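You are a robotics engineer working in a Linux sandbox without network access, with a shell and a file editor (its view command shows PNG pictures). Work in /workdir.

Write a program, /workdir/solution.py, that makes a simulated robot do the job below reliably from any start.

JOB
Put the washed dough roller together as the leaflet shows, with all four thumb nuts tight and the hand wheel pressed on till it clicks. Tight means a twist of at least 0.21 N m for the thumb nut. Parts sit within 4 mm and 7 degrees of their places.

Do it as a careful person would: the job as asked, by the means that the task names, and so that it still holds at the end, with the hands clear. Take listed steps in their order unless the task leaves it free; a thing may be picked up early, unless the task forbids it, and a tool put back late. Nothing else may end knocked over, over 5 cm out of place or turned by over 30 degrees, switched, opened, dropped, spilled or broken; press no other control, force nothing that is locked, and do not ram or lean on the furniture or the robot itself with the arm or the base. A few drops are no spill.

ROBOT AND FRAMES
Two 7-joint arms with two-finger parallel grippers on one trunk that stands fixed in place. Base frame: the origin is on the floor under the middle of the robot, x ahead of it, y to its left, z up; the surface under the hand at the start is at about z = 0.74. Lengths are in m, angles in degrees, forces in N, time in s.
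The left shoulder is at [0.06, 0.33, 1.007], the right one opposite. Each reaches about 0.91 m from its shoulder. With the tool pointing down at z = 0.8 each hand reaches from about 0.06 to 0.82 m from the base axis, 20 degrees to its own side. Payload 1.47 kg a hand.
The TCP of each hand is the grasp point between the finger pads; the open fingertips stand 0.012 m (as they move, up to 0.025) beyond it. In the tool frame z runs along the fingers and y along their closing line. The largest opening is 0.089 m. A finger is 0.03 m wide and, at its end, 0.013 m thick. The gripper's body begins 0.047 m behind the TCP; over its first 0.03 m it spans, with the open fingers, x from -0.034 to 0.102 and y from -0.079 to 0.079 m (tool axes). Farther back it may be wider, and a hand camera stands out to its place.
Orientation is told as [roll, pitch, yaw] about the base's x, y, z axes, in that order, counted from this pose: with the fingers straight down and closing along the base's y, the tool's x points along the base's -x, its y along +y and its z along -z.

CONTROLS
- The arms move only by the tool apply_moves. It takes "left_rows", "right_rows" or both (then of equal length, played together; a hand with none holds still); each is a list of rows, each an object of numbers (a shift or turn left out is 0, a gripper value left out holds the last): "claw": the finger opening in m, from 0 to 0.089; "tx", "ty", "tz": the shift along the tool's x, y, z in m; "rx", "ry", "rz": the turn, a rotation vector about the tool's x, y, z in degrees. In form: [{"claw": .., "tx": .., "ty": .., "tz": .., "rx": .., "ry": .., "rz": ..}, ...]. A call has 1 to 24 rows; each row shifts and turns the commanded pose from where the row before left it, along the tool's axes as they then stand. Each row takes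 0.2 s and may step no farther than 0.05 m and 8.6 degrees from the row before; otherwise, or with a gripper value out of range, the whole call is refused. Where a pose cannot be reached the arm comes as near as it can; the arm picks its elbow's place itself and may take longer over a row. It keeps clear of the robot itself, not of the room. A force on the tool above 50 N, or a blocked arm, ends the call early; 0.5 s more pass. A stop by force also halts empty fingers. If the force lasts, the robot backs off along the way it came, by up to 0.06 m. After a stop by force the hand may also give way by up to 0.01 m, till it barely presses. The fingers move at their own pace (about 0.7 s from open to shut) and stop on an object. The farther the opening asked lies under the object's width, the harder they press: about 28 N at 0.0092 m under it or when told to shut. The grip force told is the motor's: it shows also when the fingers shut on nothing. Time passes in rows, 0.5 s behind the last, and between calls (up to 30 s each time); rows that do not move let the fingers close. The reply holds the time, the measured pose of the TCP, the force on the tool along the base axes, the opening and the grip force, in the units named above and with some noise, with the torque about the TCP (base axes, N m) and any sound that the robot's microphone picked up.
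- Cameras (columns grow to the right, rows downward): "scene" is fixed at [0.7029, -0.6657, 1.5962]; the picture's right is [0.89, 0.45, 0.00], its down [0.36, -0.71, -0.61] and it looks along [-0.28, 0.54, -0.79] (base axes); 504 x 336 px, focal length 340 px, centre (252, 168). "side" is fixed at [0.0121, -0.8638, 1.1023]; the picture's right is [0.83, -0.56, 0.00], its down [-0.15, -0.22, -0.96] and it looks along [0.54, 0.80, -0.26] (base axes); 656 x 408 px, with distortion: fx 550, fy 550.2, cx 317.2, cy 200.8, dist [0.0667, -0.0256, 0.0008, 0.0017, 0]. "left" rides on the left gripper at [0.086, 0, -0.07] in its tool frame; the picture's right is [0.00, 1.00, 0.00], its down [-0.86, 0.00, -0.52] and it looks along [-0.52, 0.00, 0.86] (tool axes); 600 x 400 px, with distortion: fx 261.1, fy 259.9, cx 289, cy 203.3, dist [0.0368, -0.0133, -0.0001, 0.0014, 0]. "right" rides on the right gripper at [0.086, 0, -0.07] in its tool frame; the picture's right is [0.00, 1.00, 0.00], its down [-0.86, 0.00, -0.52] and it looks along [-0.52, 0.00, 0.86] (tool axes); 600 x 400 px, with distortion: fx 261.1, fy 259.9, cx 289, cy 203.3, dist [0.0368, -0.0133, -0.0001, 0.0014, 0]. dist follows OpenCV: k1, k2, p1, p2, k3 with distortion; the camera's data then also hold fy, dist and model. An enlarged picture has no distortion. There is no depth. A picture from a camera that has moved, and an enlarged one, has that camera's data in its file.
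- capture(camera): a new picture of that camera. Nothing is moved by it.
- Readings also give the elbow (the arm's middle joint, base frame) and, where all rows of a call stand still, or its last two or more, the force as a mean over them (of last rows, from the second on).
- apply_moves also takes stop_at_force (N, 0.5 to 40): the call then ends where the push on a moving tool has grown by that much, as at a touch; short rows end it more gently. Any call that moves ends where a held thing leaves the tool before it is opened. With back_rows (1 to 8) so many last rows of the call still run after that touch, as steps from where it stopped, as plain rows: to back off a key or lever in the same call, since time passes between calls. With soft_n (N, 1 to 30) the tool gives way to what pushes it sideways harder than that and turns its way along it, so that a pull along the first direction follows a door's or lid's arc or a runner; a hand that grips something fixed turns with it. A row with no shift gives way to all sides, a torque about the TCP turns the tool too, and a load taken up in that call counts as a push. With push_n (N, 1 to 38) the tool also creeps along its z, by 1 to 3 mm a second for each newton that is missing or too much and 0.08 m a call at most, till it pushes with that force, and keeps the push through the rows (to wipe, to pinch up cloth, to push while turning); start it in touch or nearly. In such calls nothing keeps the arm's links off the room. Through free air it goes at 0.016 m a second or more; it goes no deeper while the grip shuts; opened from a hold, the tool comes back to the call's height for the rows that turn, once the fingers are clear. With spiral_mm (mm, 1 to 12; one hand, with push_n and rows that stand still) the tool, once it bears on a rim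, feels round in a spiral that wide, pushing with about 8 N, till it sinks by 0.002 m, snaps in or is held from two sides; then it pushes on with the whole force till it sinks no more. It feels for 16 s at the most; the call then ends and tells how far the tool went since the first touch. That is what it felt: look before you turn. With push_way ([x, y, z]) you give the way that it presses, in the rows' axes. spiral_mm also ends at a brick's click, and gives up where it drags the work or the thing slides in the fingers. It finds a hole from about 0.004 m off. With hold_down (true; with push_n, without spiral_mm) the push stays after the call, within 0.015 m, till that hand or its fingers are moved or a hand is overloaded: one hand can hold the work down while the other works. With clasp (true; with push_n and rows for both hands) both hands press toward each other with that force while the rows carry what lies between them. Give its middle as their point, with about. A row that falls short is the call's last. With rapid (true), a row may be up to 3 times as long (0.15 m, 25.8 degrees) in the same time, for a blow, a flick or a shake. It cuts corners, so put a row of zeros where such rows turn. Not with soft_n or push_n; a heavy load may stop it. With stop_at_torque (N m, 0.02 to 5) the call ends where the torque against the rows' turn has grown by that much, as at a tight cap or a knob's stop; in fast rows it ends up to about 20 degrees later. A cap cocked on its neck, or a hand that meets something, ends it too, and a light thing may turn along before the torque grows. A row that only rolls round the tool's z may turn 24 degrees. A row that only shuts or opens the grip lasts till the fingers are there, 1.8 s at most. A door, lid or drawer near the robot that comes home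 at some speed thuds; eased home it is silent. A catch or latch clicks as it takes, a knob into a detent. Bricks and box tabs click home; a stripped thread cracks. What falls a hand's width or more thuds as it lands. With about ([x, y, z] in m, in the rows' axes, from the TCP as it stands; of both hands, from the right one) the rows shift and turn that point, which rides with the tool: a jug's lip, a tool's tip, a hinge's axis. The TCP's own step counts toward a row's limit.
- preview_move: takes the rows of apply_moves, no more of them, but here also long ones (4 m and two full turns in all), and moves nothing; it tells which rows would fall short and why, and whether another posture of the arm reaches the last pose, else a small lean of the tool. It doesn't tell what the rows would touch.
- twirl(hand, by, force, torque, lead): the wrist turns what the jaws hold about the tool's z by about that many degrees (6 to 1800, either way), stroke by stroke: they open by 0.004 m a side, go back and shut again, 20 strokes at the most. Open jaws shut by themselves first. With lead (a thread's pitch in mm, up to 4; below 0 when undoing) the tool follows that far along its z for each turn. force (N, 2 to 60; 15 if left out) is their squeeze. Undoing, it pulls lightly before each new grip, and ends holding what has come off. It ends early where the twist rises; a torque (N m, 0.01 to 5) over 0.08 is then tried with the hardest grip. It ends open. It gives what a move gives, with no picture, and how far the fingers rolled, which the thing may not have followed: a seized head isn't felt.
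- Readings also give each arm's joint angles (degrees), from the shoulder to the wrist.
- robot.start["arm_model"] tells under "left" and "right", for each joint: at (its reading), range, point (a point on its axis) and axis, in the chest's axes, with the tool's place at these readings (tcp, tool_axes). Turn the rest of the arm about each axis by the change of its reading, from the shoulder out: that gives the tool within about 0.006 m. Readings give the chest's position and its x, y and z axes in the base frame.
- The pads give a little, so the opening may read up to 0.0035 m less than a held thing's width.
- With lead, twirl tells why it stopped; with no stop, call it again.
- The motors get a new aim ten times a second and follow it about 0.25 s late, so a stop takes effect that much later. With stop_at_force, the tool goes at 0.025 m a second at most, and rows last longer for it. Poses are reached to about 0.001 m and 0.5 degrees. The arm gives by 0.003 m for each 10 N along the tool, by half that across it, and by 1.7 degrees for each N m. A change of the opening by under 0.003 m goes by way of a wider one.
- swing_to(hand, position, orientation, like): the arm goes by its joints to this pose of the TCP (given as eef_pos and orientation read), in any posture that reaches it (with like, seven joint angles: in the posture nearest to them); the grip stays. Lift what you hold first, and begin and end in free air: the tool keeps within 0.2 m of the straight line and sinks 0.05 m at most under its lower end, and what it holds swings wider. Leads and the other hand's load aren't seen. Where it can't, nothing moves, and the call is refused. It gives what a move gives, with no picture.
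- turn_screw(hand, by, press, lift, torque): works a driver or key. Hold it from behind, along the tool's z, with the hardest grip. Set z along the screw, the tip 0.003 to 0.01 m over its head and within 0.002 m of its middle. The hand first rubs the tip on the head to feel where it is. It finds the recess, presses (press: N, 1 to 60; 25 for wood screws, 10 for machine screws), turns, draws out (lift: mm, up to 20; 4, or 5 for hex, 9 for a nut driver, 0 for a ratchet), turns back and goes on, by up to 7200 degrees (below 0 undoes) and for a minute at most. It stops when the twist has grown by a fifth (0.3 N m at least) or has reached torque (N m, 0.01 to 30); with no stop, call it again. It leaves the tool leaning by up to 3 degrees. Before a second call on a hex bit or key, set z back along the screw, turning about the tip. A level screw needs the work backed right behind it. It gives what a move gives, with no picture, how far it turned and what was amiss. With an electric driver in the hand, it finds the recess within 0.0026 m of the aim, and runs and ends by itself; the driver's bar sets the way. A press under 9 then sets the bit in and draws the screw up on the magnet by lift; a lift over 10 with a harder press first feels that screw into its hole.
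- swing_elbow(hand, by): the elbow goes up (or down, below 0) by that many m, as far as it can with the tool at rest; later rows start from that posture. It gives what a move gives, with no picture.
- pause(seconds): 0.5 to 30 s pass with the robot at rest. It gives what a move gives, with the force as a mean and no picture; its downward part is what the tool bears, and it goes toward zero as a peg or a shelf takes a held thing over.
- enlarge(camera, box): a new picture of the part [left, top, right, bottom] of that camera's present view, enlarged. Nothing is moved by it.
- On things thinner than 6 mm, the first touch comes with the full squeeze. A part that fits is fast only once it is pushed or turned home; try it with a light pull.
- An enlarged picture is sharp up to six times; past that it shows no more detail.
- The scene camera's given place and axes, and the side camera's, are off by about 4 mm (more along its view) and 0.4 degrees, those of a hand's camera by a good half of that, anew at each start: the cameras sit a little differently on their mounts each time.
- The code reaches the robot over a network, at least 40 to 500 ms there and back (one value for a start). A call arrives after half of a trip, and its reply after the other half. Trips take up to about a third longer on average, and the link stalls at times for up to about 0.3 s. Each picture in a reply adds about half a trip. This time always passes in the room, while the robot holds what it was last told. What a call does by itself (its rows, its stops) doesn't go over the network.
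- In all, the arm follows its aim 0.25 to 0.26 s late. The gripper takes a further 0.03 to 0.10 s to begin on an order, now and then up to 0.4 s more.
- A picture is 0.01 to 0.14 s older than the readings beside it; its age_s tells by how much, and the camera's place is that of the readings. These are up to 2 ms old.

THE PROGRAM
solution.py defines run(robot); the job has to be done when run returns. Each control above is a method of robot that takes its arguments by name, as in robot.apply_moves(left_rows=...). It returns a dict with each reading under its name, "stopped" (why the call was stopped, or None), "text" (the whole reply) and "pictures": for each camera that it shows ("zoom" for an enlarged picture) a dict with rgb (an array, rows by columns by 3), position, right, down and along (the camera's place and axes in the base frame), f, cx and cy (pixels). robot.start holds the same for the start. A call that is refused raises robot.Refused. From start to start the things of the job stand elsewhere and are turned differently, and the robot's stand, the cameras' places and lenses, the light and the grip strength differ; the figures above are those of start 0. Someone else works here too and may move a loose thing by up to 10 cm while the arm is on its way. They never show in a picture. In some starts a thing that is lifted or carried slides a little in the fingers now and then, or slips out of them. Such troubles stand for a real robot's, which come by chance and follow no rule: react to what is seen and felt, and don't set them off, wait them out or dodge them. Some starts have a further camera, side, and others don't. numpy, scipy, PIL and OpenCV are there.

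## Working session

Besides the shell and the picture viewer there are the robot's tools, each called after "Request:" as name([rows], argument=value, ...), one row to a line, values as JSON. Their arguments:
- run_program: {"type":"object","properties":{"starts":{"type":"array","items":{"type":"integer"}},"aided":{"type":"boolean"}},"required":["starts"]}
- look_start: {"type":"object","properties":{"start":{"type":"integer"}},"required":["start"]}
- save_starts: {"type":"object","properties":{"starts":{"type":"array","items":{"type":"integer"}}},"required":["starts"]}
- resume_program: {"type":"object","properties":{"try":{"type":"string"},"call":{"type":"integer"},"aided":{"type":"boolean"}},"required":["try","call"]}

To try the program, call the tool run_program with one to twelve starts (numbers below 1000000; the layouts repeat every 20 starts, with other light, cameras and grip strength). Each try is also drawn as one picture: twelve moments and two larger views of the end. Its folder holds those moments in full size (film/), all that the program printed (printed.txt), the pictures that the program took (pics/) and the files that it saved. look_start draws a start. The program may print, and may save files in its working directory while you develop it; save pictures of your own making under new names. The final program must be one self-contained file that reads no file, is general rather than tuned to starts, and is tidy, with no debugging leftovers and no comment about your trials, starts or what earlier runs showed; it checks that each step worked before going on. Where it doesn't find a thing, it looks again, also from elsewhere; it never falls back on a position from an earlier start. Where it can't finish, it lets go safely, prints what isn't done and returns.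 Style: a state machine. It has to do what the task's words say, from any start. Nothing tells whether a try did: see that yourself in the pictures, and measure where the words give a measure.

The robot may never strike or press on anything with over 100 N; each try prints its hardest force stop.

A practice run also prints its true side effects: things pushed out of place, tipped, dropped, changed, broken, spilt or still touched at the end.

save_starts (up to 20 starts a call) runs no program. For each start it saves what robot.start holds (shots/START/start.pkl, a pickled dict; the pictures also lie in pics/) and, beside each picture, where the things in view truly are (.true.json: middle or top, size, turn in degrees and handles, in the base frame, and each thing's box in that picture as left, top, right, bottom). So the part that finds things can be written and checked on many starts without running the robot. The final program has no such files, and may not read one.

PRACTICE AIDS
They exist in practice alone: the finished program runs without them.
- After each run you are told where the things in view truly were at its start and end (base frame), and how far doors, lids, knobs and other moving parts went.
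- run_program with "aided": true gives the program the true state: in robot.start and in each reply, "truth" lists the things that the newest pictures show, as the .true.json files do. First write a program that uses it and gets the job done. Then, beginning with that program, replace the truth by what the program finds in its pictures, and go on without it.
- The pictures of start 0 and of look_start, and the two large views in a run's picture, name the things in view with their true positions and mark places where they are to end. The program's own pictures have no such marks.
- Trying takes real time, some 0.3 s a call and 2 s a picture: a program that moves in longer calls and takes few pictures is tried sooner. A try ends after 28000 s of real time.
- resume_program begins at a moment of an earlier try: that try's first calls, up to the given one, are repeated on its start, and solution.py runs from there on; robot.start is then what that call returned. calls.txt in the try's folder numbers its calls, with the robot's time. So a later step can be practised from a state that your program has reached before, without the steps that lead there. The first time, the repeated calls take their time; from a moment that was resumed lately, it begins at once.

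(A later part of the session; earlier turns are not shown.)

```bash
cd /workdir; cat src/50_job.py
```

```text
# ------------------------------------------------------------------ the job

class State(enum.Enum):
    """Each state is carried out by the method of Assembly that bears its name."""
    SURVEY = "find the base and the parts"
    CHOOSE = "choose the next part and look at it closely"
    PLAN = "choose the hand, the grip and the seat"
    CLEAR = "move a neighbour out of the part's way"
    PICK = "take the part"
    CARRY = "bring it before its seat"
    INSERT = "slide it in"
    TIGHTEN = "run a nut down and tighten it"
    PRESS = "press the wheel on"
    RELEASE = "let go"
    CHECK = "see that the part sits right"
    SET_DOWN = "put the part on the table"
    RECOVER = "get clear after trouble"
    FINISH = "take the hands away"
    END = "return"


# Rounds of survey views for the left arm: the point looked at (x, and y from the base), yaw, tilt.
# The right arm's are their mirror images.
SURVEYS = [
    [((0.50, 0.32), 90, -10), ((0.52, 0.28), 190, -10), ((0.50, 0.0), 270, 0), ((0.47, 0.0), 150, 5), ((0.58, 0.0), 30, 15)],
    [((0.62, 0.36), 80, 8), ((0.42, 0.38), 150, -8), ((0.40, 0.12), 240, -5), ((0.56, 0.02), 200, -5), ((0.66, 0.14), 50, 12)],
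    [((0.44, 0.44), 100, 0), ((0.64, 0.30), 200, -12), ((0.62, 0.18), 285, 10), ((0.42, -0.05), 220, 5), ((0.48, 0.12), 60, -5)],
]
# Where, in mm from the aim, one try after the other feels for a part's way in.
PROBES = [(0, 0)] * 3 + [(1.5, 0), (-1.5, 0), (0, 1.5), (0, -1.5), (2, 2), (-2, -2), (2, -2), (-2, 2)]
MOST_TROUBLES = 8
STROKE, NUT_TORQUE = 300, 0.30
WHEEL_HOME_PUSH, MOST_WHEEL_PUSH = 4, 17


class Assembly:
    """The state machine that works through the leaflet."""

    def __init__(self, robot):
        self.robot, self.scene = robot, Scene()
        self.arms = [Arm(robot, side) for side in ("left", "right")]
        self.arm, self.todo = self.arms[0], list(LEAFLET)
        self.part = self.plan_made = self.grip = self.goal = self.aim = None
        self.close_views, self.surveys, self.troubles = [], 0, 0
        self.left_at = None  # how far short of its seat the part was left, while that is still to be checked
        self.fast = False

    def run(self):
        state = State.SURVEY
        while state is not State.END:
            try:
                state = getattr(self, state.name.lower())()
            except (Trouble, self.robot.Refused) as trouble:
                print(f"Trouble in trying to {state.value}: {trouble}")
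                state = self.after_trouble(state, trouble)
        for name, count in collections.Counter(step.kind.name for step in self.todo).items():
            print(f"Not done: {count} x {name}")
        if not self.todo:
            print("The dough roller is put together.")

    def after_trouble(self, state, trouble):
        self.troubles += 1
        if state is State.FINISH or self.troubles > MOST_TROUBLES + 3:
            return State.END
        if isinstance(trouble, Dropped):
            self.grip = None
            if state in (State.INSERT, State.PRESS):
                self.left_at = self.short_of(self.aim.tool)
        if self.left_at is not None:
            self.grip = None
        return State.SET_DOWN if self.grip and state is not State.SET_DOWN else State.RECOVER

    # -------------------------------------------------------------- moves and looks that the states share

    def home(self, arm):
        middle = self.scene.base.at[1, 3] if self.scene.base else 0.0
        place = pose((0.24, min(middle + 0.45, 0.5) if arm.sign > 0 else -0.5, 1.08))
        return upright_tool(place[:3, 3], arm.bearing(place) + 180 + np.clip(arm.roll, -60, 60))

    def work_with(self, arm):
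        """Takes the other hand out of this one's way."""
        for other in self.arms:
            if other is not arm and apart(other.now, self.home(other))[0] > 0.12:
                self.cross(other, self.home(other))
        self.arm = arm

    def travel(self, arm, goal, claw=None):
        self.work_with(arm)
        self.cross(arm, goal, claw)

    def cross(self, arm, goal, claw=None):
        """Takes the hand up, across and down to the goal; on the way the fingers go to the opening `claw`."""
        load = carry(inverse(self.grip.at), self.part.kind.shape.points) if self.grip else ()
        raised, over = self.scene.relief().route(arm, goal, claw or arm.width, load)
        stopped = raised is not arm.now and arm.move(*arm.line(arm.now, raised))
        self.check_hold()
        stopped = stopped or arm.swing(over)
        self.check_hold()
        if over is not goal:
            stopped = stopped or arm.move(*arm.line(arm.now, goal), claw=claw)
            self.check_hold()
        if stopped or (np.array(apart(arm.now, goal)) > (0.012, 5)).any():
            arm.shunned.append(goal)
            raise Trouble(f"the {arm.side} hand did not get there ({stopped or 'out of reach'})")
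        if claw and abs(arm.width - claw) > 0.0012:
            arm.fingers(claw)

    def check_hold(self):
        if self.grip and self.arm.width < self.grip.width - 0.0045:
            raise Dropped(f"the {self.part.kind.name} has left the fingers")

    def look_at(self, thing, count, avoid=()):
        """Close views of a thing, by the hand at work unless the other one is much nearer."""
        views = []
        for arm in sorted(self.arms, key=lambda arm: np.linalg.norm(thing.middle - arm.shoulder) - 0.15 * (arm is self.arm)):
            for tool in vantages(arm, thing, self.scene, count - len(views), [*avoid, *views]):
                with contextlib.suppress(Trouble):
                    self.travel(arm, tool)
                    views.append(arm.camera.take(thing.surroundings(0.025)))
        if not views:
            raise Trouble(f"there is no good look at the {thing.kind.name}")
        return views

    def out(self):
        return self.scene.base.at[:3, :3] @ self.goal.step.out if self.goal.step else Z

    def short_of(self, tool):
        return (self.arm.now[:3, 3] - tool[:3, 3]) @ self.out()

    # -------------------------------------------------------------- finding

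    def look_round(self, middle):
        """The next round of survey views."""
        outlooks, self.surveys, views = SURVEYS[self.surveys % len(SURVEYS)], self.surveys + 1, []
        for arm in sorted(self.arms, key=lambda arm: arm is not self.arm):
            for (x, y), yaw, tilt in outlooks:
                tool = arm.pulled_in(looking_at(np.array([x, middle + arm.sign * y, TABLE]), arm.sign * yaw, 0.40, tilt))
                if has_room(arm, tool, self.scene.relief()):
                    with contextlib.suppress(Trouble):
                        self.travel(arm, tool, claw=WIDEST)
                        views.append(arm.camera.take())
        return views

    def survey(self):
        scene, first = self.scene, [arm.camera.first for arm in self.arms]
        views = [] if self.surveys else first
        for _ in range(2):
            views = views + self.look_round(scene.base.at[1, 3] if scene.base else red_middle(first))
            scene.read(views, collections.Counter(step.kind for step in self.todo))
            if len(scene.loose) == len(self.todo):
                break
        if not scene.fitted:
            self.choose_wheel_side()
        return State.CHOOSE

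    def choose_wheel_side(self):
        """The base is the same both ways round: the wheel goes to the end where it is easier to press on."""
        scene, costs = self.scene, []
        wheels = [thing for thing in scene.loose if thing.kind is WHEEL] or [scene.base]
        nearest = min(self.arms, key=lambda arm: np.linalg.norm(wheels[0].middle - arm.shoulder))
        scene.fitted = LEAFLET[:-1]
        planner = Planner(self.arms, scene, Thing(WHEEL, UPRIGHT))
        scene.fitted = []
        for same in BASE.symmetries:
            seat = seat_of(LEAFLET[-1], Thing(BASE, scene.base.at @ same))
            costs.append(min(grip.cost + planner.stance(arm, seat, grip, RELEASE_ROOM).cost + 5 * (arm is not nearest)
                             for grip in WHEEL.grips for arm in self.arms))
        scene.base.at = scene.base.at @ BASE.symmetries[np.argmin(costs)]

    def inspect(self, thing):
        """Finds out how a small part lies; returns the close views of it, or none if it is not there."""
        self.scene.blanks.append(thing.middle)
        views = self.look_at(thing, 2)
        found = self.scene.orient(thing, views)
        if found.support < 0.42:
            return []
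        self.scene.blanks.pop()
        thing.at, thing.exact = found.at, True
        return views

    def choose(self):
        if not self.todo:
            return State.FINISH
        kind = self.todo[0].kind
        self.part = next((thing for thing in self.scene.loose if thing.kind is kind), None)
        if not self.part:
            raise Trouble(f"no {kind.name} is to be seen")
        for other in self.scene.neighbours(self.part):
            if not other.exact:
                self.inspect(other)
        self.close_views = self.inspect(self.part) if kind.patch else []
        if kind.patch and not self.close_views:
            raise Trouble(f"the {kind.name} is not where it was seen")
        return State.PLAN

    def adopt_plan(self, seats):
        """Takes on the best plan that the robot confirms, if there is one; with no seats, one for a lay-by."""
        for _ in range(8):
            planner = Planner(self.arms, self.scene, self.part)
            plan = planner.plan(on_table(self.part.at), seats or planner.lay_bys(), seats and self.left_at is None)
            if not plan.arm:
                break
            take, put = plan.pick.tool, planner.stance(plan.arm, plan.goal, plan.grip, RELEASE_ROOM).tool
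            self.work_with(plan.arm)
            if plan.arm.can_reach(take, put):
                self.plan_made, self.goal = plan, plan.goal
                return True
            plan.arm.shunned.append(put if plan.arm.can_reach(take) else take)
        return False

    def plan(self):
        steps = [step for step in self.todo if step.kind is self.part.kind] if self.left_at is None else [self.goal.step]
        if self.adopt_plan([seat_of(step, self.scene.base) for step in steps]):
            return State.PICK
        if self.left_at is not None:
            raise Trouble(f"there is no way to take the {self.part.kind.name} again")
        return State.CLEAR

    def clear(self):
        name, self.close_views = self.part.kind.name, []
        self.troubles += 1
        for self.part in self.scene.neighbours(self.part) if self.troubles <= MOST_TROUBLES else ():
            if self.part.exact and self.adopt_plan([]):
                return State.PICK
        raise Trouble(f"there is no way to bring the {name} to its seat")

    # -------------------------------------------------------------- handling

    def pick(self):
        plan, part, scene = self.plan_made, self.part, self.scene
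        arm, grip, shape = plan.arm, plan.grip, part.kind.shape
        back = way_off(plan.pick.tool)
        self.travel(arm, moved(plan.pick.tool, 0.055 * back), claw=plan.pick.opening)
        view, others, lever = arm.camera.take(), scene.bodies(part), part.at[:3, 3] - part.middle
        loose = freedom(0.0012, 3, lever=lever) if self.close_views else freedom((0.002, 0.002, 0.0005), (0.3, 0.3, 1.5), lever=lever)
        found = fit(shape, part.at, [view, *self.close_views], others, loose)
        if fit(shape, found.at, [view], others, 0.4 * loose, wide=False).support < 0.2:
            raise Trouble(f"the {part.kind.name} is no longer there")
        tool, part.at = found.at @ inverse(part.at) @ plan.pick.tool, found.at
        stopped = arm.move(moved(tool, 0.05 * back), moved(tool, 0.008 * back), step=0.01, stop_at_force=5)
        stopped = stopped or arm.move(tool, step=0.0025, stop_at_force=5)
        if stopped and apart(arm.now, tool)[0] > 0.005:
            arm.shunned.append(tool)
            scene.bumps.append(tool)
            raise Trouble(f"the fingers met something on their way to the {part.kind.name}")
        if not stopped:
            arm.settle(tool, 0.001)
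        off = (inverse(tool) @ arm.now)[:3, 3] * (1, 0, 1)
        arm.fingers(0)
        if abs(arm.width - grip.width) > 0.004:
            arm.fingers(plan.pick.opening)
            raise Trouble(f"the fingers did not close on the {part.kind.name} as they should")
        self.grip = Grip(inverse(part.at) @ tool @ pose(off), grip.width)
        scene.loose.remove(part)
        if self.left_at is not None:
            self.take_aim(staying=True)
            return State.PRESS if part.kind is WHEEL else State.INSERT
        arm.move(moved(arm.now, 0.025 * Z), step=0.007)
        self.check_hold()
        return State.CARRY if self.goal.step else State.SET_DOWN

    def take_aim(self, staying=False):
        """Works out how the hand must stand at the goal, with the part as it now lies in the fingers."""
        if self.goal.step:
            self.goal = seat_of(self.goal.step, self.scene.base)
        planner = Planner(self.arms, self.scene, self.part, 0.003, staying)
        self.aim = planner.stance(self.arm, self.goal, self.grip, RELEASE_ROOM)
        if self.aim.tool is None:
            raise Trouble(f"the {self.part.kind.name} cannot be brought home in this grip")

    def measure(self):
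        """One look shows how the part lies in the fingers, and that the base has stayed where it was."""
        view, shape, base = self.arm.camera.take(), self.part.kind.shape, self.scene.base
        start = view.tool @ inverse(self.grip.at)
        lever, across = start[:3, 3] - carry(view.tool, 0.015 * Z), view.tool[:3, 1]
        crosswise = unit(np.cross(across, carry(start, self.part.kind.core) - view.eye[:3, 3]))
        axes = np.array([crosswise, across, np.cross(crosswise, across)]).T
        narrow = freedom((0.001, 0.0002, 0.0004), (0.2, 1, 0.2), axes, lever)
        wide = freedom((0.007, 0.0003, 0.005), (0.5, 10, 0.5), axes, lever)
        held = steady_or_shifted(shape, start, [view], [], narrow, wide)
        pads = view.tool @ shift(z=0.015)
        far_off = best_of(fit(shape, pads @ shift(x) @ turn(Y, degrees) @ inverse(pads) @ start, [view], [], wide)
                          for x in (-0.03, -0.015, 0, 0.015, 0.03) for degrees in (-40, -20, 0, 20, 40))
        if far_off.support > max(0.55, 1.2 * held.support + 0.03):
            held = far_off
        if held.support < 0.3:
            raise Trouble(f"it is not clear how the {self.part.kind.name} lies in the fingers")
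        self.grip = Grip(inverse(held.at) @ view.tool, self.grip.width)
        found = steady_or_shifted(BASE.shape, base.at, [view], self.scene.bodies()[1:] + [(shape, held.at)],
                                  freedom((0.0003, 0.0003, 0.0001), (0, 0, 0.1)), Scene.BASE_FREEDOM)
        if found.count > 30 and found.support < 0.15:
            raise Trouble("the base is no longer where it was")
        if found.support > 0.5 and (np.array(apart(found.at, base.at)) > (0.0015, 1)).any():
            base.at = found.at

    def carry(self):
        self.take_aim()
        for _ in range(3):
            self.travel(self.arm, moved(self.aim.tool, self.goal.waiting))
            self.measure()
            self.take_aim(staying=True)
            if (np.array(apart(self.arm.now, moved(self.aim.tool, self.goal.waiting))) < (0.006, 4)).all():
                return State.INSERT
        raise Trouble(f"the {self.part.kind.name} keeps shifting in the fingers")

    def push(self, seat, force):
        """Moves in toward the seat till the force grows by that much; slowly where a touch is to be expected."""
        step, depths = self.goal.step, [self.short_of(seat)]
        end = step.short - 0.004 * step.out[2]
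        while depths[-1] > end:
            near = min(abs(depths[-1] - step.entry), abs(depths[-1] - step.short)) < 0.012
            depths.append(max(depths[-1] - (0.002 if near else 0.008), end))
        self.arm.move(*(moved(seat, depth * self.out()) for depth in depths[1:] or [end]), stop_at_force=force)
        self.check_hold()

    def insert(self):
        arm, step, out = self.arm, self.goal.step, self.out()
        across, arm.heard, self.fast = self.scene.base.at[:3, 1], "", False
        for first, second in PROBES:
            seat = moved(self.aim.tool, 0.001 * (first * across + second * np.cross(out, across)))
            mouth = moved(seat, (step.entry + 0.004) * out)
            stopped = arm.move(moved(seat, self.goal.waiting) if self.short_of(mouth) > 0.02 else mouth, mouth,
                               step=0.01, stop_at_force=5)
            self.check_hold()
            if stopped:
                raise Trouble(f"the {step.kind.name} met something on the way to its seat")
            self.left_at = None
            arm.settle(mouth, along=out)
            self.push(seat, 5)
            if self.short_of(seat) < max(step.entry - 0.008, step.short + 0.003) and self.work_in(seat):
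                self.left_at = step.short
                return {NUT: State.TIGHTEN, WHEEL: State.PRESS}.get(step.kind, State.RELEASE)
            if not self.draw_out(seat, np.clip(arm.force @ out, 0, 25) + 12):
                return State.RELEASE
            self.measure()
            self.take_aim(staying=True)
        raise Trouble(f"the {step.kind.name} does not go in")

    def work_in(self, seat):
        """Eases a part that has begun to go in but binds, giving way to what pushes it sideways."""
        arm, out = self.arm, self.out()
        for force in (7, 10, 13, 16):
            if self.short_of(seat) < self.goal.step.short + 0.0025:
                return True
            sideways = arm.force - (arm.force @ out) * out
            seat = moved(seat, np.clip(0.0003 * sideways, -0.001, 0.001))
            arm.move(moved(seat, (self.short_of(seat) + 0.003) * out))
            self.push(seat, force)
        return self.short_of(seat) < self.goal.step.short + 0.0025

    def tighten(self):
        """Runs the nut down stroke by stroke, with the hand upright over the rod, then twists it tight."""
        arm, seat = self.arm, self.goal.at
        down = (seat @ NUT.grips[0].at)[:3, 3]

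        def centred():
            return upright_tool(down + self.left_at * Z, lean_and_yaw(arm.now)[1])

        if not self.grip or (np.array(apart(arm.now, centred())) > (0.0025, 2.5)).any():
            if self.grip:
                self.let_go()
            arm = min(self.arms, key=lambda arm: np.linalg.norm(down - arm.shoulder) - 0.1 * (arm is self.arm))
            start = upright_tool(down + self.left_at * Z, arm.bearing(seat) + 180 + 130)
            self.travel(arm, moved(start, 0.04 * Z), claw=0.044)
            if arm.move(start, step=0.01, stop_at_force=5):
                raise Trouble("the fingers met something on their way to the nut")
            arm.settle(start, 0.001)
        self.grip = None
        for _ in range(14):
            degrees = max(arm.roll + STROKE / 2, 10)
            count = int(degrees / 24) + 1
            sink = min(THREAD_PITCH * degrees / 360, self.left_at)
            stopped = arm.play([{"claw": 0.025}] + [{"rz": degrees / count, "tz": sink / count}] * count, stop_at_torque=0.12)
            if arm.width < 0.026:
                raise Trouble("the nut is not on its rod")
            if stopped:
                arm.read(self.robot.twirl(hand=arm.side, by=360, force=15, torque=NUT_TORQUE, lead=1000 * THREAD_PITCH))
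                self.fast = "torque" in (arm.reply["stopped"] or "")
                if self.fast:
                    return State.RELEASE
            self.left_at -= sink
            degrees = STROKE / 2 - arm.roll
            count = int(abs(degrees) / 24) + 1
            arm.play([{"claw": 0.038}] + [{"rz": -degrees / count}] * count)
            arm.settle(centred(), 0.001)
        raise Trouble("the nut does not get tight")

    def press(self):
        """Pushes the wheel on, a millimetre at a time, till it has clicked and bears on its stop."""
        arm, out, free = self.arm, self.out(), self.arm.force
        push = 0.0
        while self.short_of(self.aim.tool) > -0.005 and push < (WHEEL_HOME_PUSH if clicked(arm) else MOST_WHEEL_PUSH):
            arm.play([dict(zip(("tx", "ty", "tz"), (-0.001 * out @ arm.now[:3, :3]).tolist()))] + [{"tx": 0.0}] * 2)
            self.check_hold()
            push = (arm.force - free) @ out
        self.fast = clicked(arm)
        if not self.fast and self.draw_out(self.aim.tool, max(push, 0) + 6):
            raise Trouble("the wheel did not click")
        return State.RELEASE

    def draw_out(self, seat, force):
        """Takes the part back out of its way in; where it sticks, it is to be left."""
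        depth, goal = self.short_of(seat), moved(seat, (self.goal.step.entry + 0.01) * self.out())
        loosened = moved(self.arm.now, 0.004 * self.out())
        stuck = self.arm.move(*self.arm.between(self.arm.now, loosened, 0.001), goal, step=0.005, stop_at_force=force)
        self.check_hold()
        self.left_at = depth if stuck else None
        return not stuck

    def let_go(self):
        """Opens the fingers just enough, and lifts the hand off."""
        arm, self.grip = self.arm, None
        if arm.width < self.aim.opening - 0.002:
            arm.fingers(self.aim.opening)
        off = moved(arm.now, 0.02 * way_off(arm.now))
        height = max(self.aim.tool[2, 3] + self.goal.waiting[2] - 0.01, off[2, 3] + 0.01)
        arm.move(*arm.between(arm.now, off, 0.005), moved(off, (height - off[2, 3]) * Z), step=0.03)

    def release(self):
        self.let_go()
        return State.CHECK

    def check(self):
        """Looks for the part in its seat, and failing that on the way into it."""
        step, scene, part, views = self.goal.step, self.scene, self.part, []
        seat, out = scene.base.at @ step.seat, self.out()
        part.at = moved(seat, max(self.left_at, 0) * out if not self.fast else 0 * Z)
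        loose = freedom((0.0015, 0.0015, 0.003), 2, seat[:3, :3], part.at[:3, 3] - part.middle)
        if part not in scene.loose:
            scene.loose.insert(0, part)
        for depths in ([0], np.arange(0, step.entry + 0.006, 0.005)):
            views += self.look_at(part, 2, views)
            found = best_of([steady_or_shifted(step.kind.shape, moved(seat, depth * out), views, scene.bodies(part),
                                               0.2 * loose, loose) for depth in depths])
            seated = found.support > 0.3 and (np.array(apart(found.at, seat)) < (0.0035, 6)).all()
            if seated and (self.fast or step.kind not in (NUT, WHEEL)):
                return self.tick_off(step)
        part.at, self.left_at, self.close_views = found.at, max((found.at[:3, 3] - seat[:3, 3]) @ out, 0), views[-2:]
        self.troubles += 1
        if found.support < 0.42 or self.troubles > MOST_TROUBLES:
            self.left_at = None
            scene.loose.remove(part)
            raise Trouble(f"the {step.kind.name} is not in its seat")
        if step.kind is NUT and self.left_at < step.short + 0.003:
            scene.loose.remove(part)
            return State.TIGHTEN
        return State.PLAN

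    def tick_off(self, step):
        self.scene.loose.remove(self.part)
        self.scene.fitted.append(step)
        self.todo.remove(step)
        self.troubles, self.left_at, self.fast = 0, None, False
        for arm in self.arms:
            arm.shunned = []
        return State.CHOOSE

    def set_down(self):
        """Puts the part on the planned lay-by; after trouble, back where it came from or on any lay-by."""
        arm, planned = self.arm, not self.goal.step
        if not planned:
            planner = Planner(self.arms, self.scene, self.part)
            spots = [on_table(self.part.at)] + planner.lay_bys()
            self.goal = min(spots, key=lambda spot: planner.stance(arm, spot, self.grip, RELEASE_ROOM).cost
                            + (spot is not spots[0]))
        self.take_aim()
        self.travel(arm, moved(self.aim.tool, self.goal.waiting))
        if not arm.move(moved(self.aim.tool, 0.01 * Z), step=0.01, stop_at_force=3):
            arm.move(moved(self.aim.tool, -0.012 * Z), step=0.002, stop_at_force=3)
        self.check_hold()
        self.part.at = arm.now @ inverse(self.grip.at)
        self.scene.loose.insert(0, self.part)
        self.let_go()
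        return State.CHOOSE if planned else State.RECOVER

    def recover(self):
        """Leaves the hands empty and raised, for a new look."""
        arm = self.arm
        if self.grip:
            arm.move(moved(arm.now, (TABLE - arm.now[2, 3]) * Z), step=0.004, stop_at_force=3)
            arm.fingers(min(self.grip.width + 0.012, WIDEST))
            self.grip = None
        elif self.left_at is not None and arm.width < self.aim.opening - 0.002:
            arm.fingers(self.aim.opening)
        arm.move(*arm.line(arm.now, arm.pulled_in(moved(arm.now, max(TABLE + 0.27 - arm.now[2, 3], 0.01) * Z))), step=0.02)
        if self.troubles > MOST_TROUBLES:
            return State.FINISH
        return State.SURVEY if self.left_at is None else State.CHECK

    def finish(self):
        self.travel(self.arm, self.home(self.arm))
        return State.END


def clicked(arm):
    return "snap" in arm.heard or "click" in arm.heard


def way_off(tool):
    """The steepest way up that does not take a finger against what lies between them."""
    return unit(Z - tool[2, 1] * tool[:3, 1])


def red_middle(views):
    """About how far to the left the base's red plate lies."""
    chart = Chart(views, (0.2, -0.4), (0.8, 0.5), 0.005)
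    red = cv2.blur(chart.colour(RED, TABLE + PLATE_TOP), (31, 31))
    return chart.places(np.unravel_index(red.argmax(), red.shape)[::-1])[1] if red.max() > 0.15 else 0.0


def run(robot):
    Assembly(robot).run()
```

```bash
cd /workdir; cat src/00_head.py src/10_shapes.py src/11_parts.py
```

```text
"""Assembles the dough roller with two arms, guided by the hand cameras and by touch."""
import collections
import contextlib
import enum
import functools
import itertools
from dataclasses import dataclass

import cv2
import numpy as np
from scipy import ndimage
from scipy.spatial import ConvexHull
from scipy.spatial.transform import Rotation

X, Y, Z = np.eye(3)
SIGNS = (-1, 1)


# ------------------------------------------------------------------ poses (4 x 4 matrices)

def pose(place=(0, 0, 0), axes=None):
    result = np.eye(4)
    result[:3, 3] = place
    if axes is not None:
        result[:3, :3] = axes
    return result


def shift(x=0.0, y=0.0, z=0.0):
    return pose((x, y, z))


def rotation(vector):
    return cv2.Rodrigues(np.asarray(vector, float))[0]


def turn(axis, degrees):
    return pose(axes=rotation(axis * np.radians(degrees)))


def rotation_vector(axes):
    return Rotation.from_matrix(axes).as_rotvec()


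def inverse(at):
    return pose(-at[:3, :3].T @ at[:3, 3], at[:3, :3].T)


def carry(at, points):
    return np.asarray(points) @ at[:3, :3].T + at[:3, 3]


def moved(at, by):
    return pose(by) @ at


def nudge(at, twist):
    """The pose shifted by twist[:3] and turned about its own origin by twist[3:], in base axes."""
    return pose(at[:3, 3] + twist[:3], rotation(twist[3:]) @ at[:3, :3])


def twist_between(start, end):
    return np.r_[end[:3, 3] - start[:3, 3], rotation_vector(end[:3, :3] @ start[:3, :3].T)]


def apart(first, second):
    """Distance in m and angle in degrees between two poses."""
    twist = twist_between(first, second)
    return np.linalg.norm(twist[:3]), np.degrees(np.linalg.norm(twist[3:]))


def heading(at):
    return np.degrees(np.arctan2(at[1, 0], at[0, 0]))


def unit(vector):
    return vector / np.maximum(np.linalg.norm(vector, axis=-1, keepdims=True), 1e-12)


def turns(axis, step):
    return [turn(axis, degrees) for degrees in range(0, 360, step)]


def products(first, second):
    return [one @ other for one in first for other in second]


def wrapped(degrees):
    return (degrees + 180) % 360 - 180


POINTING_DOWN = turn(Y, 180)


def tool_pose(place, orientation):
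    axes = Rotation.from_euler("xyz", orientation, degrees=True).as_matrix()
    return pose(place, axes) @ POINTING_DOWN


def orientation_of(tool):
    return Rotation.from_matrix((tool @ POINTING_DOWN)[:3, :3]).as_euler("xyz", degrees=True).tolist()


def upright_tool(place, yaw, lean=(0, 0, 0)):
    return pose(place, rotation(lean)) @ turn(Z, yaw) @ POINTING_DOWN


def lean_and_yaw(tool):
    """Splits a tool's orientation into a lean from the vertical (a rotation vector) and a yaw in degrees."""
    axis = np.array([tool[1, 2], -tool[0, 2], 0.0])
    lean = unit(axis) * np.arctan2(np.linalg.norm(axis), -tool[2, 2])
    return lean, heading(rotation(-lean) @ -tool[:3, :3])


# ------------------------------------------------------------------ shapes

HOLE, RED, GREEN, YELLOW, BLUE, ORANGE, WOOD, PLAIN, BLACK = range(9)


class Solid:
    """A convex body: its corners, its planes (n . p + d <= 0 inside) and its edges."""

    def __init__(self, corners, colour=PLAIN):
        corners = np.array(corners, float)
        hull = ConvexHull(corners)
        self.colour = colour
        self.corners = corners[hull.vertices]
        _, first, face = np.unique(np.round(hull.equations, 5) + 0.0, axis=0,
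                                   return_index=True, return_inverse=True)
        self.planes = hull.equations[first]
        self.edges = []
        for i, neighbours in enumerate(hull.neighbors):
            for k, j in enumerate(neighbours):
                if i < j and face[i] != face[j]:
                    start, end = corners[np.delete(hull.simplices[i], k)]
                    self.edges.append((start, end, self.planes[face[i], :3], self.planes[face[j], :3]))
        self.middle, self.half = (corners.min(0) + corners.max(0)) / 2, np.ptp(corners, axis=0) / 2
        self.radius = np.linalg.norm(corners - self.middle, axis=1).max()

    def gap(self, points):
        """A lower bound on each point's distance from the body; below zero inside it."""
        return (points @ self.planes[:, :3].T + self.planes[:, 3]).max(-1)

    def skin(self, spacing):
        """Points spread over the surface."""
        axes = [middle + np.linspace(-half, half, 2 + int(2 * half / spacing))
                for middle, half in zip(self.middle, self.half)]
        grid = np.stack(np.meshgrid(*axes), -1).reshape(-1, 3)
        grid = grid[np.abs(self.gap(grid)) < spacing / 2]
        for _ in range(2):
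            gaps = grid @ self.planes[:, :3].T + self.planes[:, 3]
            grid = grid - gaps.max(1)[:, None] * self.planes[gaps.argmax(1), :3]
        return np.vstack([grid, self.corners])

    def entry(self, eye, targets):
        """How far along each line from the eye to its target the body begins (inf if it is missed)."""
        ways, to_middle = targets - eye, self.middle - eye
        result = np.full(len(ways), np.inf)
        near = (ways @ to_middle) ** 2 > (to_middle @ to_middle - self.radius ** 2) * (ways * ways).sum(1)
        if near.any():
            rate = ways[near] @ self.planes[:, :3].T
            rate[np.abs(rate) < 1e-12] = 1e-12
            crossing = -(self.planes[:, :3] @ eye + self.planes[:, 3]) / rate
            enter = np.where(rate < 0, crossing, -np.inf).max(1)
            leave = np.where(rate > 0, crossing, np.inf).min(1)
            result[near] = np.where((enter < leave) & (enter > 0), enter, np.inf)
        return result


def span(half):
    return -half, half


def box(xs, ys, zs, colour=PLAIN):
    return Solid(list(itertools.product(xs, ys, zs)), colour)


def prism(outline, top, margin=0.0):
    return Solid(np.vstack([circle(Z, (x, y, z), margin, 8) for x, y in outline for z in (TABLE, top)]))


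def circle(axis, middle, radius, sides):
    angles = (np.arange(sides) + 0.5) * 2 * np.pi / sides
    first, second = np.roll(axis, 1), np.roll(axis, 2)
    return middle + radius * (np.outer(np.cos(angles), first) + np.outer(np.sin(angles), second))


def lathed(axis, profile, colour=PLAIN, through=(0, 0, 0)):
    """A convex body of revolution; the profile lists (place along the axis, radius)."""
    sides = 40 if max(radius for _, radius in profile) > 0.012 else 20
    return Solid(np.vstack([circle(axis, through + axis * along, radius, sides)
                            for along, radius in profile]), colour)


class Shape:
    """A thing made of solids, with points along its edges and round the mouths of its holes."""

    def __init__(self, solids, holes=(), spacing=0.002):
        self.solids = solids
        self.corners = np.vstack([solid.corners for solid in solids])
        self.middle, self.half = (self.corners.min(0) + self.corners.max(0)) / 2, np.ptp(self.corners, axis=0) / 2
        self.holes, self.spacing = holes, spacing

    def edges(self):
        """For each point on an edge: its place, the edge's direction, the two faces' normals, and its colour."""
        rows, colours = [], []
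        for solid in self.solids:
            own = []
            for start, end, first, second in solid.edges:
                count = max(1, round(np.linalg.norm(end - start) / self.spacing))
                for share in (np.arange(count) + 0.5) / count:
                    own.append((start + share * (end - start), unit(end - start), first, second))
            own = np.array(own)
            free = np.ones(len(own), bool)
            for other, (out, back) in itertools.product(self.solids, ((2, 3), (3, 2))):
                if other is not solid:
                    free &= other.gap(own[:, 0] + 2e-4 * own[:, out] - 1e-4 * own[:, back]) > 0
            rows.extend(own[free])
            colours += [solid.colour] * free.sum()
        for axis, middle, radius in self.holes:
            for point in circle(np.abs(axis), np.array(middle), radius, 16):
                inward = unit(middle - point)
                rows.append((point, np.cross(axis, inward), axis, inward))
                colours.append(HOLE)
        return (*np.array(rows).transpose(1, 0, 2), np.array(colours))

    @property
    def points(self):
        return self.edges[0]

    def outline(self, eye):
        """The points, directions and colours of the contours and of the sharp edges that face the eye."""
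        points, tangents, first, second, colours = self.edges
        toward, sharp = unit(eye - points), (first * second).sum(1) < 0.6
        first, second = (toward * first).sum(1), (toward * second).sum(1)
        shown = (first * second < 0) | (sharp & (first > 0) & (second > 0))
        shown &= (colours != HOLE) | (first > 0.2)
        return points[shown], tangents[shown], colours[shown]

    def entry(self, eye, targets):
        return np.min([solid.entry(eye, targets) for solid in self.solids], 0)


# ------------------------------------------------------------------ the hand

CAMERA_MOUNT = shift(0.0858, 0, -0.07) @ turn(Y, -31.1) @ turn(Z, 90)
WIDEST = 0.089


def fingertip(opening):
    """How far the fingertips stand beyond the TCP: they swing on an arc."""
    return np.sqrt(0.055 ** 2 - (opening / 2 - 0.009) ** 2) - 0.030


@functools.lru_cache(maxsize=None)
def hand_shape(opening_mm):
    """The hand in the tool frame: two fingers, their two links, the housing, then the rest up to the wrist."""
    pad, tip = opening_mm / 2000, fingertip(opening_mm / 1000)
    solids = [box(span(0.015), (j * pad, j * (pad + 0.013)), (tip - 0.042, tip)) for j in SIGNS]
    link = [(pad, tip - 0.042), (pad + 0.016, tip - 0.042), (pad + 0.032, tip - 0.060),
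            (pad + 0.026, tip - 0.070), (0.3 * pad + 0.012, -0.050)]
    solids += [Solid([(x, j * y, z) for x in span(0.014) for y, z in link]) for j in SIGNS]
    housing = [(i * x, j * 0.052, z) for i in SIGNS for j in SIGNS for x, z in ((0.026, -0.047), (0.039, -0.155))]
    camera = carry(CAMERA_MOUNT, list(itertools.product(span(0.014), span(0.014), (-0.026, 0.002))))
    strut = [(x, y, z + dz) for x, z in ((0.035, -0.125), (0.085, -0.092)) for y in span(0.006) for dz in span(0.006)]
    solids += [Solid(housing), box(span(0.008), span(0.087), (-0.095, -0.045)),
               box((-0.058, -0.030), span(0.018), (-0.123, -0.083)), Solid(camera), Solid(strut),
               lathed(Z, [(-0.155, 0.048), (-0.19, 0.048), (-0.21, 0.075), (-0.31, 0.075)])]
    return Shape(solids)


def hand_at(opening):
    return hand_shape(round(1000 * opening))


@functools.lru_cache(maxsize=64)
def hand_skin(*hands):
    """Points on the fingers, and points on the rest, of a hand that goes through these openings."""
    fingers = [solid.skin(0.004) for hand in hands for solid in hand.solids[:2]]
    rest = [solid.skin(0.007) for hand in hands for solid in hand.solids[2:4]]
    rest += [solid.skin(0.007) for solid in hands[0].solids[4:-1]] + [hands[0].solids[-1].skin(0.016)]
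    return np.vstack(fingers), np.vstack(rest)


# ------------------------------------------------------------------ the parts
# When a part is fitted, its x runs along the rollers, toward the hand wheel, and its z is up.

TABLE, BOARD_TOP = 0.740, 0.749
PLATE_TOP = 0.012
FRAME_X, ROD_Y, ROD_TOP = 0.085, 0.036, 0.162
PEG_X, PEG_Y, PEG_SHOULDER, PEG_TOP = 0.050, 0.054, 0.064, 0.074
FRAME_HEIGHT, SLOT_FLOOR, SLOT_HALF = 0.1226, 0.032, 0.009


def base_shape():
    solids = [box(span(0.110), span(0.070), (0, PLATE_TOP), RED)]
    for i, j in itertools.product(SIGNS, SIGNS):
        rod, peg = (i * FRAME_X, j * ROD_Y, 0), (i * PEG_X, j * PEG_Y, 0)
        solids += [lathed(Z, [(PLATE_TOP, 0.004), (ROD_TOP - 0.005, 0.004), (ROD_TOP, 0.002)], through=rod),
                   lathed(Z, [(PLATE_TOP, 0.007), (PEG_SHOULDER, 0.007)], through=peg),
                   lathed(Z, [(PEG_SHOULDER, 0.0035), (PEG_TOP - 0.003, 0.0035), (PEG_TOP, 0.002)], through=peg)]
    return Shape(solids, spacing=0.004)


def frame_shape():
    cheek = [(SLOT_HALF, SLOT_FLOOR), (0.048, SLOT_FLOOR), (0.048, FRAME_HEIGHT),
             (SLOT_HALF + 0.004, FRAME_HEIGHT), (SLOT_HALF, FRAME_HEIGHT - 0.004)]
    solids = [box(span(0.010), span(0.048), (0, SLOT_FLOOR))]
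    solids += [Solid([(x, j * y, z) for x in span(0.010) for y, z in cheek]) for j in SIGNS]
    return Shape(solids, [(Z, (0, j * ROD_Y, FRAME_HEIGHT), 0.005) for j in SIGNS], spacing=0.003)


# On the board, a frame stands over two pegs.
FRAME_PEGS = Shape([lathed(Z, [(0, 0.0045), (0.013, 0.0045)], through=(0, j * ROD_Y, 0)) for j in SIGNS])


def roller_shape(colour, with_stub):
    solids = [lathed(X, [(-0.068, 0.020), (0.068, 0.020)], colour)]
    solids += [lathed(X, [(i * 0.068, 0.008), (i * 0.097, 0.008)]) for i in SIGNS]
    if with_stub:
        solids.append(lathed(X, [(0.097, 0.006), (0.114, 0.006), (0.1175, 0.0035)]))
    return Shape(solids, spacing=0.003)


def block_shape(height, colour):
    half = height / 2
    core = [(x, j * y, k * z) for x in span(0.011) for j in SIGNS for k in SIGNS
            for y, z in ((0.008, half - 0.0035), (0.0055, half))]
    flange = [(0.0136, half - 0.0033), (0.0128, half - 0.0033), (0.011, half - 0.0063)]
    flanges = [[(i * x, y, k * z) for x, z in flange for y in span(0.014) for k in SIGNS] for i in SIGNS]
    return Shape([Solid(corners, colour) for corners in (core, *flanges)], spacing=0.0015)


def feed_table_shape():
    solids = [box(span(0.066), span(0.029), (0, 0.009), GREEN)]
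    solids += [box((i * 0.060, i * 0.066), span(0.029), (0.009, 0.0255), GREEN) for i in SIGNS]
    return Shape(solids, [(Z, (i * PEG_X, 0, 0.009), 0.0045) for i in SIGNS], spacing=0.003)


def bar_shape():
    return Shape([box(span(0.010), span(0.048), span(0.005))],
                 [(k * Z, (0, j * ROD_Y, k * 0.005), 0.005) for j in SIGNS for k in SIGNS])


def nut_shape():
    return Shape([lathed(Z, [(0.005, 0.0147), (0.015, 0.0147)], BLACK), lathed(Z, [(0, 0.009), (0.005, 0.009)], BLACK)],
                 [(Z, (0, 0, 0.015), 0.0045), (-Z, (0, 0, 0), 0.0045)])


def wheel_shape():
    return Shape([lathed(X, [(-0.0062, 0.026), (0.007, 0.026)], BLACK),
                  lathed(X, [(-0.0183, 0.011), (-0.0062, 0.011)], BLACK),
                  lathed(X, [(0.007, 0.0055), (0.031, 0.0055), (0.033, 0.004)], RED, through=(0, 0, 0.017))])


ROUGH = 6.0


@dataclass(eq=False)
class Grip:
    """The tool's pose on a part, the width between the pads, and how little this grip is liked.

    A grip that costs ROUGH or more serves to move the part on the table, but not to fit it.
    """
    at: np.ndarray
    width: float
    cost: float = 0.0

    @functools.lru_cache(maxsize=4096)
    def fouls(self, shape, opening):
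        """Whether the hand, opened that far, would be in the way of the part itself."""
        points = carry(inverse(self.at), shape.points)
        return any(solid.gap(points).min() < 0.001 for solid in hand_at(opening).solids[:6])


def pinch(middle, across, width, depths, tilts, cost=0.0, down=-Z):
    """Grips that close along `across`, tilted from `down`, with the fingertips some depth past `middle`."""
    grips = []
    for (rank, depth), tilt, side in itertools.product(enumerate(depths), tilts, SIGNS):
        along = rotation(across * np.radians(tilt)) @ down
        axes = np.array([np.cross(side * across, along), side * across, along]).T
        at = pose(np.array(middle) + (depth - fingertip(width)) * along, axes)
        grips.append(Grip(at, width, cost + 0.6 * rank + min(abs(tilt), 60) / 40))
    return grips


@dataclass(eq=False)
class Kind:
    """A kind of part: the turns that leave it the same, the ways it can lie (the usual one first), its grips.

    Small parts are found as a patch of their colour, of radius `patch`; the others by their outline.
    """
    name: str
    shape: Shape
    symmetries: list
    rests: list
    grips: list
    patch: float = 0.0

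    def core(self):
        """The middle of what has the part's main colour."""
        solids = self.shape.solids
        return Shape([solid for solid in solids if solid.colour == solids[0].colour]).middle

    def bulk(self):
        """The room that the part may take up while it is not known which way it faces."""
        middle, half = self.core, self.shape.half
        radius = np.linalg.norm((self.shape.corners - middle)[:, :2], axis=1).max() + 0.002
        return Shape([lathed(Z, [(-half[2], radius), (half[2] + 0.003, radius)], through=middle)])

    def spare_grips(self):
        """Grips for a tight spot: on any edge of the faces that the usual grips hold, and from any side."""
        points, grips = self.shape.points, []
        faces = {(np.abs(grip.at[:3, 1]).argmax(), grip.width): grip.at[:3, 3] for grip in self.grips}
        for (axis, width), between in faces.items():
            across, spots = np.eye(3)[axis], []
            for point in points[np.abs(points[:, axis] - between[axis] - width / 2) < 0.0008] - across * width / 2:
                copies = np.array([carry(same, point) for same in self.symmetries])
                if all(np.linalg.norm(copies - spot, axis=1).min() > 0.3 * self.shape.half.max() for spot in spots):
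                    spots.append(point)
            for spot, aside in itertools.product(spots, (0, -0.008, 0.008, -0.011, 0.011)):
                depth = 0.007 if abs(aside) < 0.01 else 0.004
                cost = 30 * np.linalg.norm(spot - self.core) + 60 * abs(aside) + (0 if self.rolls else ROUGH)
                grips += [Grip(grip.at @ shift(aside), width, cost)
                          for grip in pinch(spot, across, width, (depth,), range(0, 360, 15), down=np.roll(across, 1))]
        return grips

    @property
    def rolls(self):
        return self.grips is ROLLER_GRIPS

    def unlike(self, batches, degrees):
        """The batches of orientations, without those that look within so many degrees like an earlier one."""
        alike = [UPRIGHT] if self is WHEEL else self.symmetries
        kept, taken = [[] for _ in batches], np.zeros((1, 16))
        for own, batch in zip(kept, batches):
            for turned in batch:
                if (taken @ turned.ravel()).max() < 2 + 2 * np.cos(np.radians(degrees)):
                    own.append(turned)
                    taken = np.vstack([taken, *((turned @ same).ravel() for same in alike)])
        return kept

    def orientations(self):
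        """Two batches of orientations to start a fit from: those of rest, then all others."""
        anyhow = [pose(axes=axes) for axes in Rotation.random(2500, random_state=0).as_matrix()]
        return self.unlike([products(turns(Z, 30), self.rests), anyhow], 26)

    def leanings(self):
        """The orientations in which the part can lean on something, with one of its axes about level."""
        tilted = products(turns(Y, 10), [UPRIGHT, ON_SIDE]) + turns(X, 10)
        return self.unlike([products(turns(Z, 9), tilted)], 7)[0]


SLIGHT, STEEP = (0, -10, 10, -20, 20), (0, -10, 10, -20, 20, -30, 30, -45, 45, -60, 60)
ASLANT = (-30, 30, -45, 45, -60, 60)
UPRIGHT, ON_SIDE, ON_END, OVERTURNED = np.eye(4), turn(X, 90), turn(Y, -90), turn(X, 180)
HALF_TURNS = turns(Z, 180)
FLIPS = products(HALF_TURNS, turns(X, 180))
ROLLER_GRIPS = [grip for x in (0, -0.012, 0.012, -0.024, 0.024)
                for grip in pinch((x, 0, 0), Y, 0.040, (0.014, 0.009), SLIGHT, cost=abs(x) * 50)]


def block_kind(name, height, colour):
    """A bearing block; the costlier grips serve to take it up where it lies on its side or end."""
    grips = pinch(0 * Z, X, 0.028, (0.004, 0.001, -0.002), STEEP) + pinch(0 * Z, Y, 0.028, (0.003, 0.0), STEEP, 1.0)
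    for across, width, down in ((X, 0.028, Y), (Y, 0.028, X), (Z, height, X), (Z, height, Y)):
        grips += pinch(0 * Z, across, width, (0.003,), (0, 15), 1.5, down)
    return Kind(name, block_shape(height, colour), FLIPS, [UPRIGHT, ON_SIDE, ON_END], grips, 0.014)


BASE = Kind("base", base_shape(), HALF_TURNS, [UPRIGHT], [])
FRAME = Kind("side frame", frame_shape(), HALF_TURNS, [UPRIGHT, ON_END, ON_SIDE],
             pinch((0, 0.025, 0.095), X, 0.020, (0.010, 0.002), STEEP)
             + pinch((0, 0.0285, 0.085), Y, 0.039, (0.001, -0.003), ASLANT, ROUGH))
STEEL_ROLLER = Kind("steel roller", roller_shape(PLAIN, True), turns(X, 15), [UPRIGHT], ROLLER_GRIPS)
WOODEN_ROLLER = Kind("wooden roller", roller_shape(ORANGE, False), products(HALF_TURNS, turns(X, 15)), [UPRIGHT],
                     ROLLER_GRIPS)
GAP_BLOCK = block_kind("gap block", 0.032, YELLOW)
TOP_BLOCK = block_kind("top block", 0.026, BLUE)
FEED_TABLE = Kind("feed table", feed_table_shape(), HALF_TURNS, [UPRIGHT, ON_SIDE, OVERTURNED, ON_END],
                  [grip for y in (-0.014, 0.014, -0.019, 0.019)
                   for grip in pinch((0.063, y, 0.018), X, 0.006, (0.005, 0.002), STEEP, cost=abs(y) * 50)]
                  + pinch((0, 0, 0.0045), Y, 0.058, (0.002,), SLIGHT, cost=1.5)
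                  + pinch((0.055, 0, 0.0105), Y, 0.058, (0.0,), (45, 135), ROUGH))
BAR = Kind("top bar", bar_shape(), FLIPS, [UPRIGHT, ON_END, ON_SIDE],
           pinch((0, 0, 0), X, 0.020, (0.003, 0.001), STEEP) + pinch((0, 0.025, 0.005), X, 0.020, (-0.004,), (-45,), ROUGH)
           + pinch((0.003, 0.025, 0), Z, 0.010, (0.0,), (45,), ROUGH, -X))
NUT = Kind("thumb nut", nut_shape(), turns(Z, 15), [UPRIGHT, OVERTURNED, ON_SIDE],
           pinch((0, 0, 0.010), Y, 0.030, (0.0065, 0.0045), (0,))
           + pinch((0, 0, 0.010), Y, 0.030, (0.0035, 0.0005), (10, 20, 30, 45), cost=1.0)
           + pinch((-0.0021, 0, 0.0126), Y, 0.030, (0,), (45,), ROUGH)
           + pinch((-0.0045, 0, 0.0155), Y, 0.030, (0,), (60,), ROUGH)
           + pinch((-0.0054, 0, 0.0002), Y, 0.030, (0,), (120,), ROUGH), 0.015)
WHEEL = Kind("hand wheel", wheel_shape(), turns(X, 15), [UPRIGHT, ON_END],
             pinch((0.009, 0, 0), Y, 0.052, (0.011, 0.008), STEEP) + pinch((0.003, 0, 0), Y, 0.052, (0.007,), STEEP), 0.022)


@dataclass(eq=False)
class Step:
    """A part's seat on the base, and the way out of it.

    Coming in along that way, the part first meets something at `entry` and slides on easily up to `short`.
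    """
    kind: Kind
    seat: np.ndarray
    entry: float
    short: float = 0.0
    out: tuple = (0, 0, 1)


THREAD_LENGTH, THREAD_PITCH = 0.0075, 0.00125
LEAFLET = [
    *(Step(FRAME, shift(i * FRAME_X, 0, 0.014), 0.148) for i in SIGNS),
    Step(STEEL_ROLLER, shift(0, 0, 0.054), 0.091),
    *(Step(GAP_BLOCK, shift(i * FRAME_X, 0, 0.078), 0.075) for i in SIGNS),
    *(Step(FEED_TABLE, shift(0, j * PEG_Y, PEG_SHOULDER + 0.0005), 0.0095) for j in SIGNS),
    Step(WOODEN_ROLLER, shift(0, 0, 0.1015), 0.043),
    *(Step(TOP_BLOCK, shift(i * FRAME_X, 0, 0.1226), 0.0275) for i in SIGNS),
    *(Step(BAR, shift(i * FRAME_X, 0, 0.142), 0.025) for i in SIGNS),
    *(Step(NUT, shift(i * FRAME_X, j * ROD_Y, 0.147), 0.015, THREAD_LENGTH) for i in SIGNS for j in SIGNS),
    Step(WHEEL, shift(0.118, 0, 0.054), 0.0185, 0.005, (1, 0, 0)),
]
```

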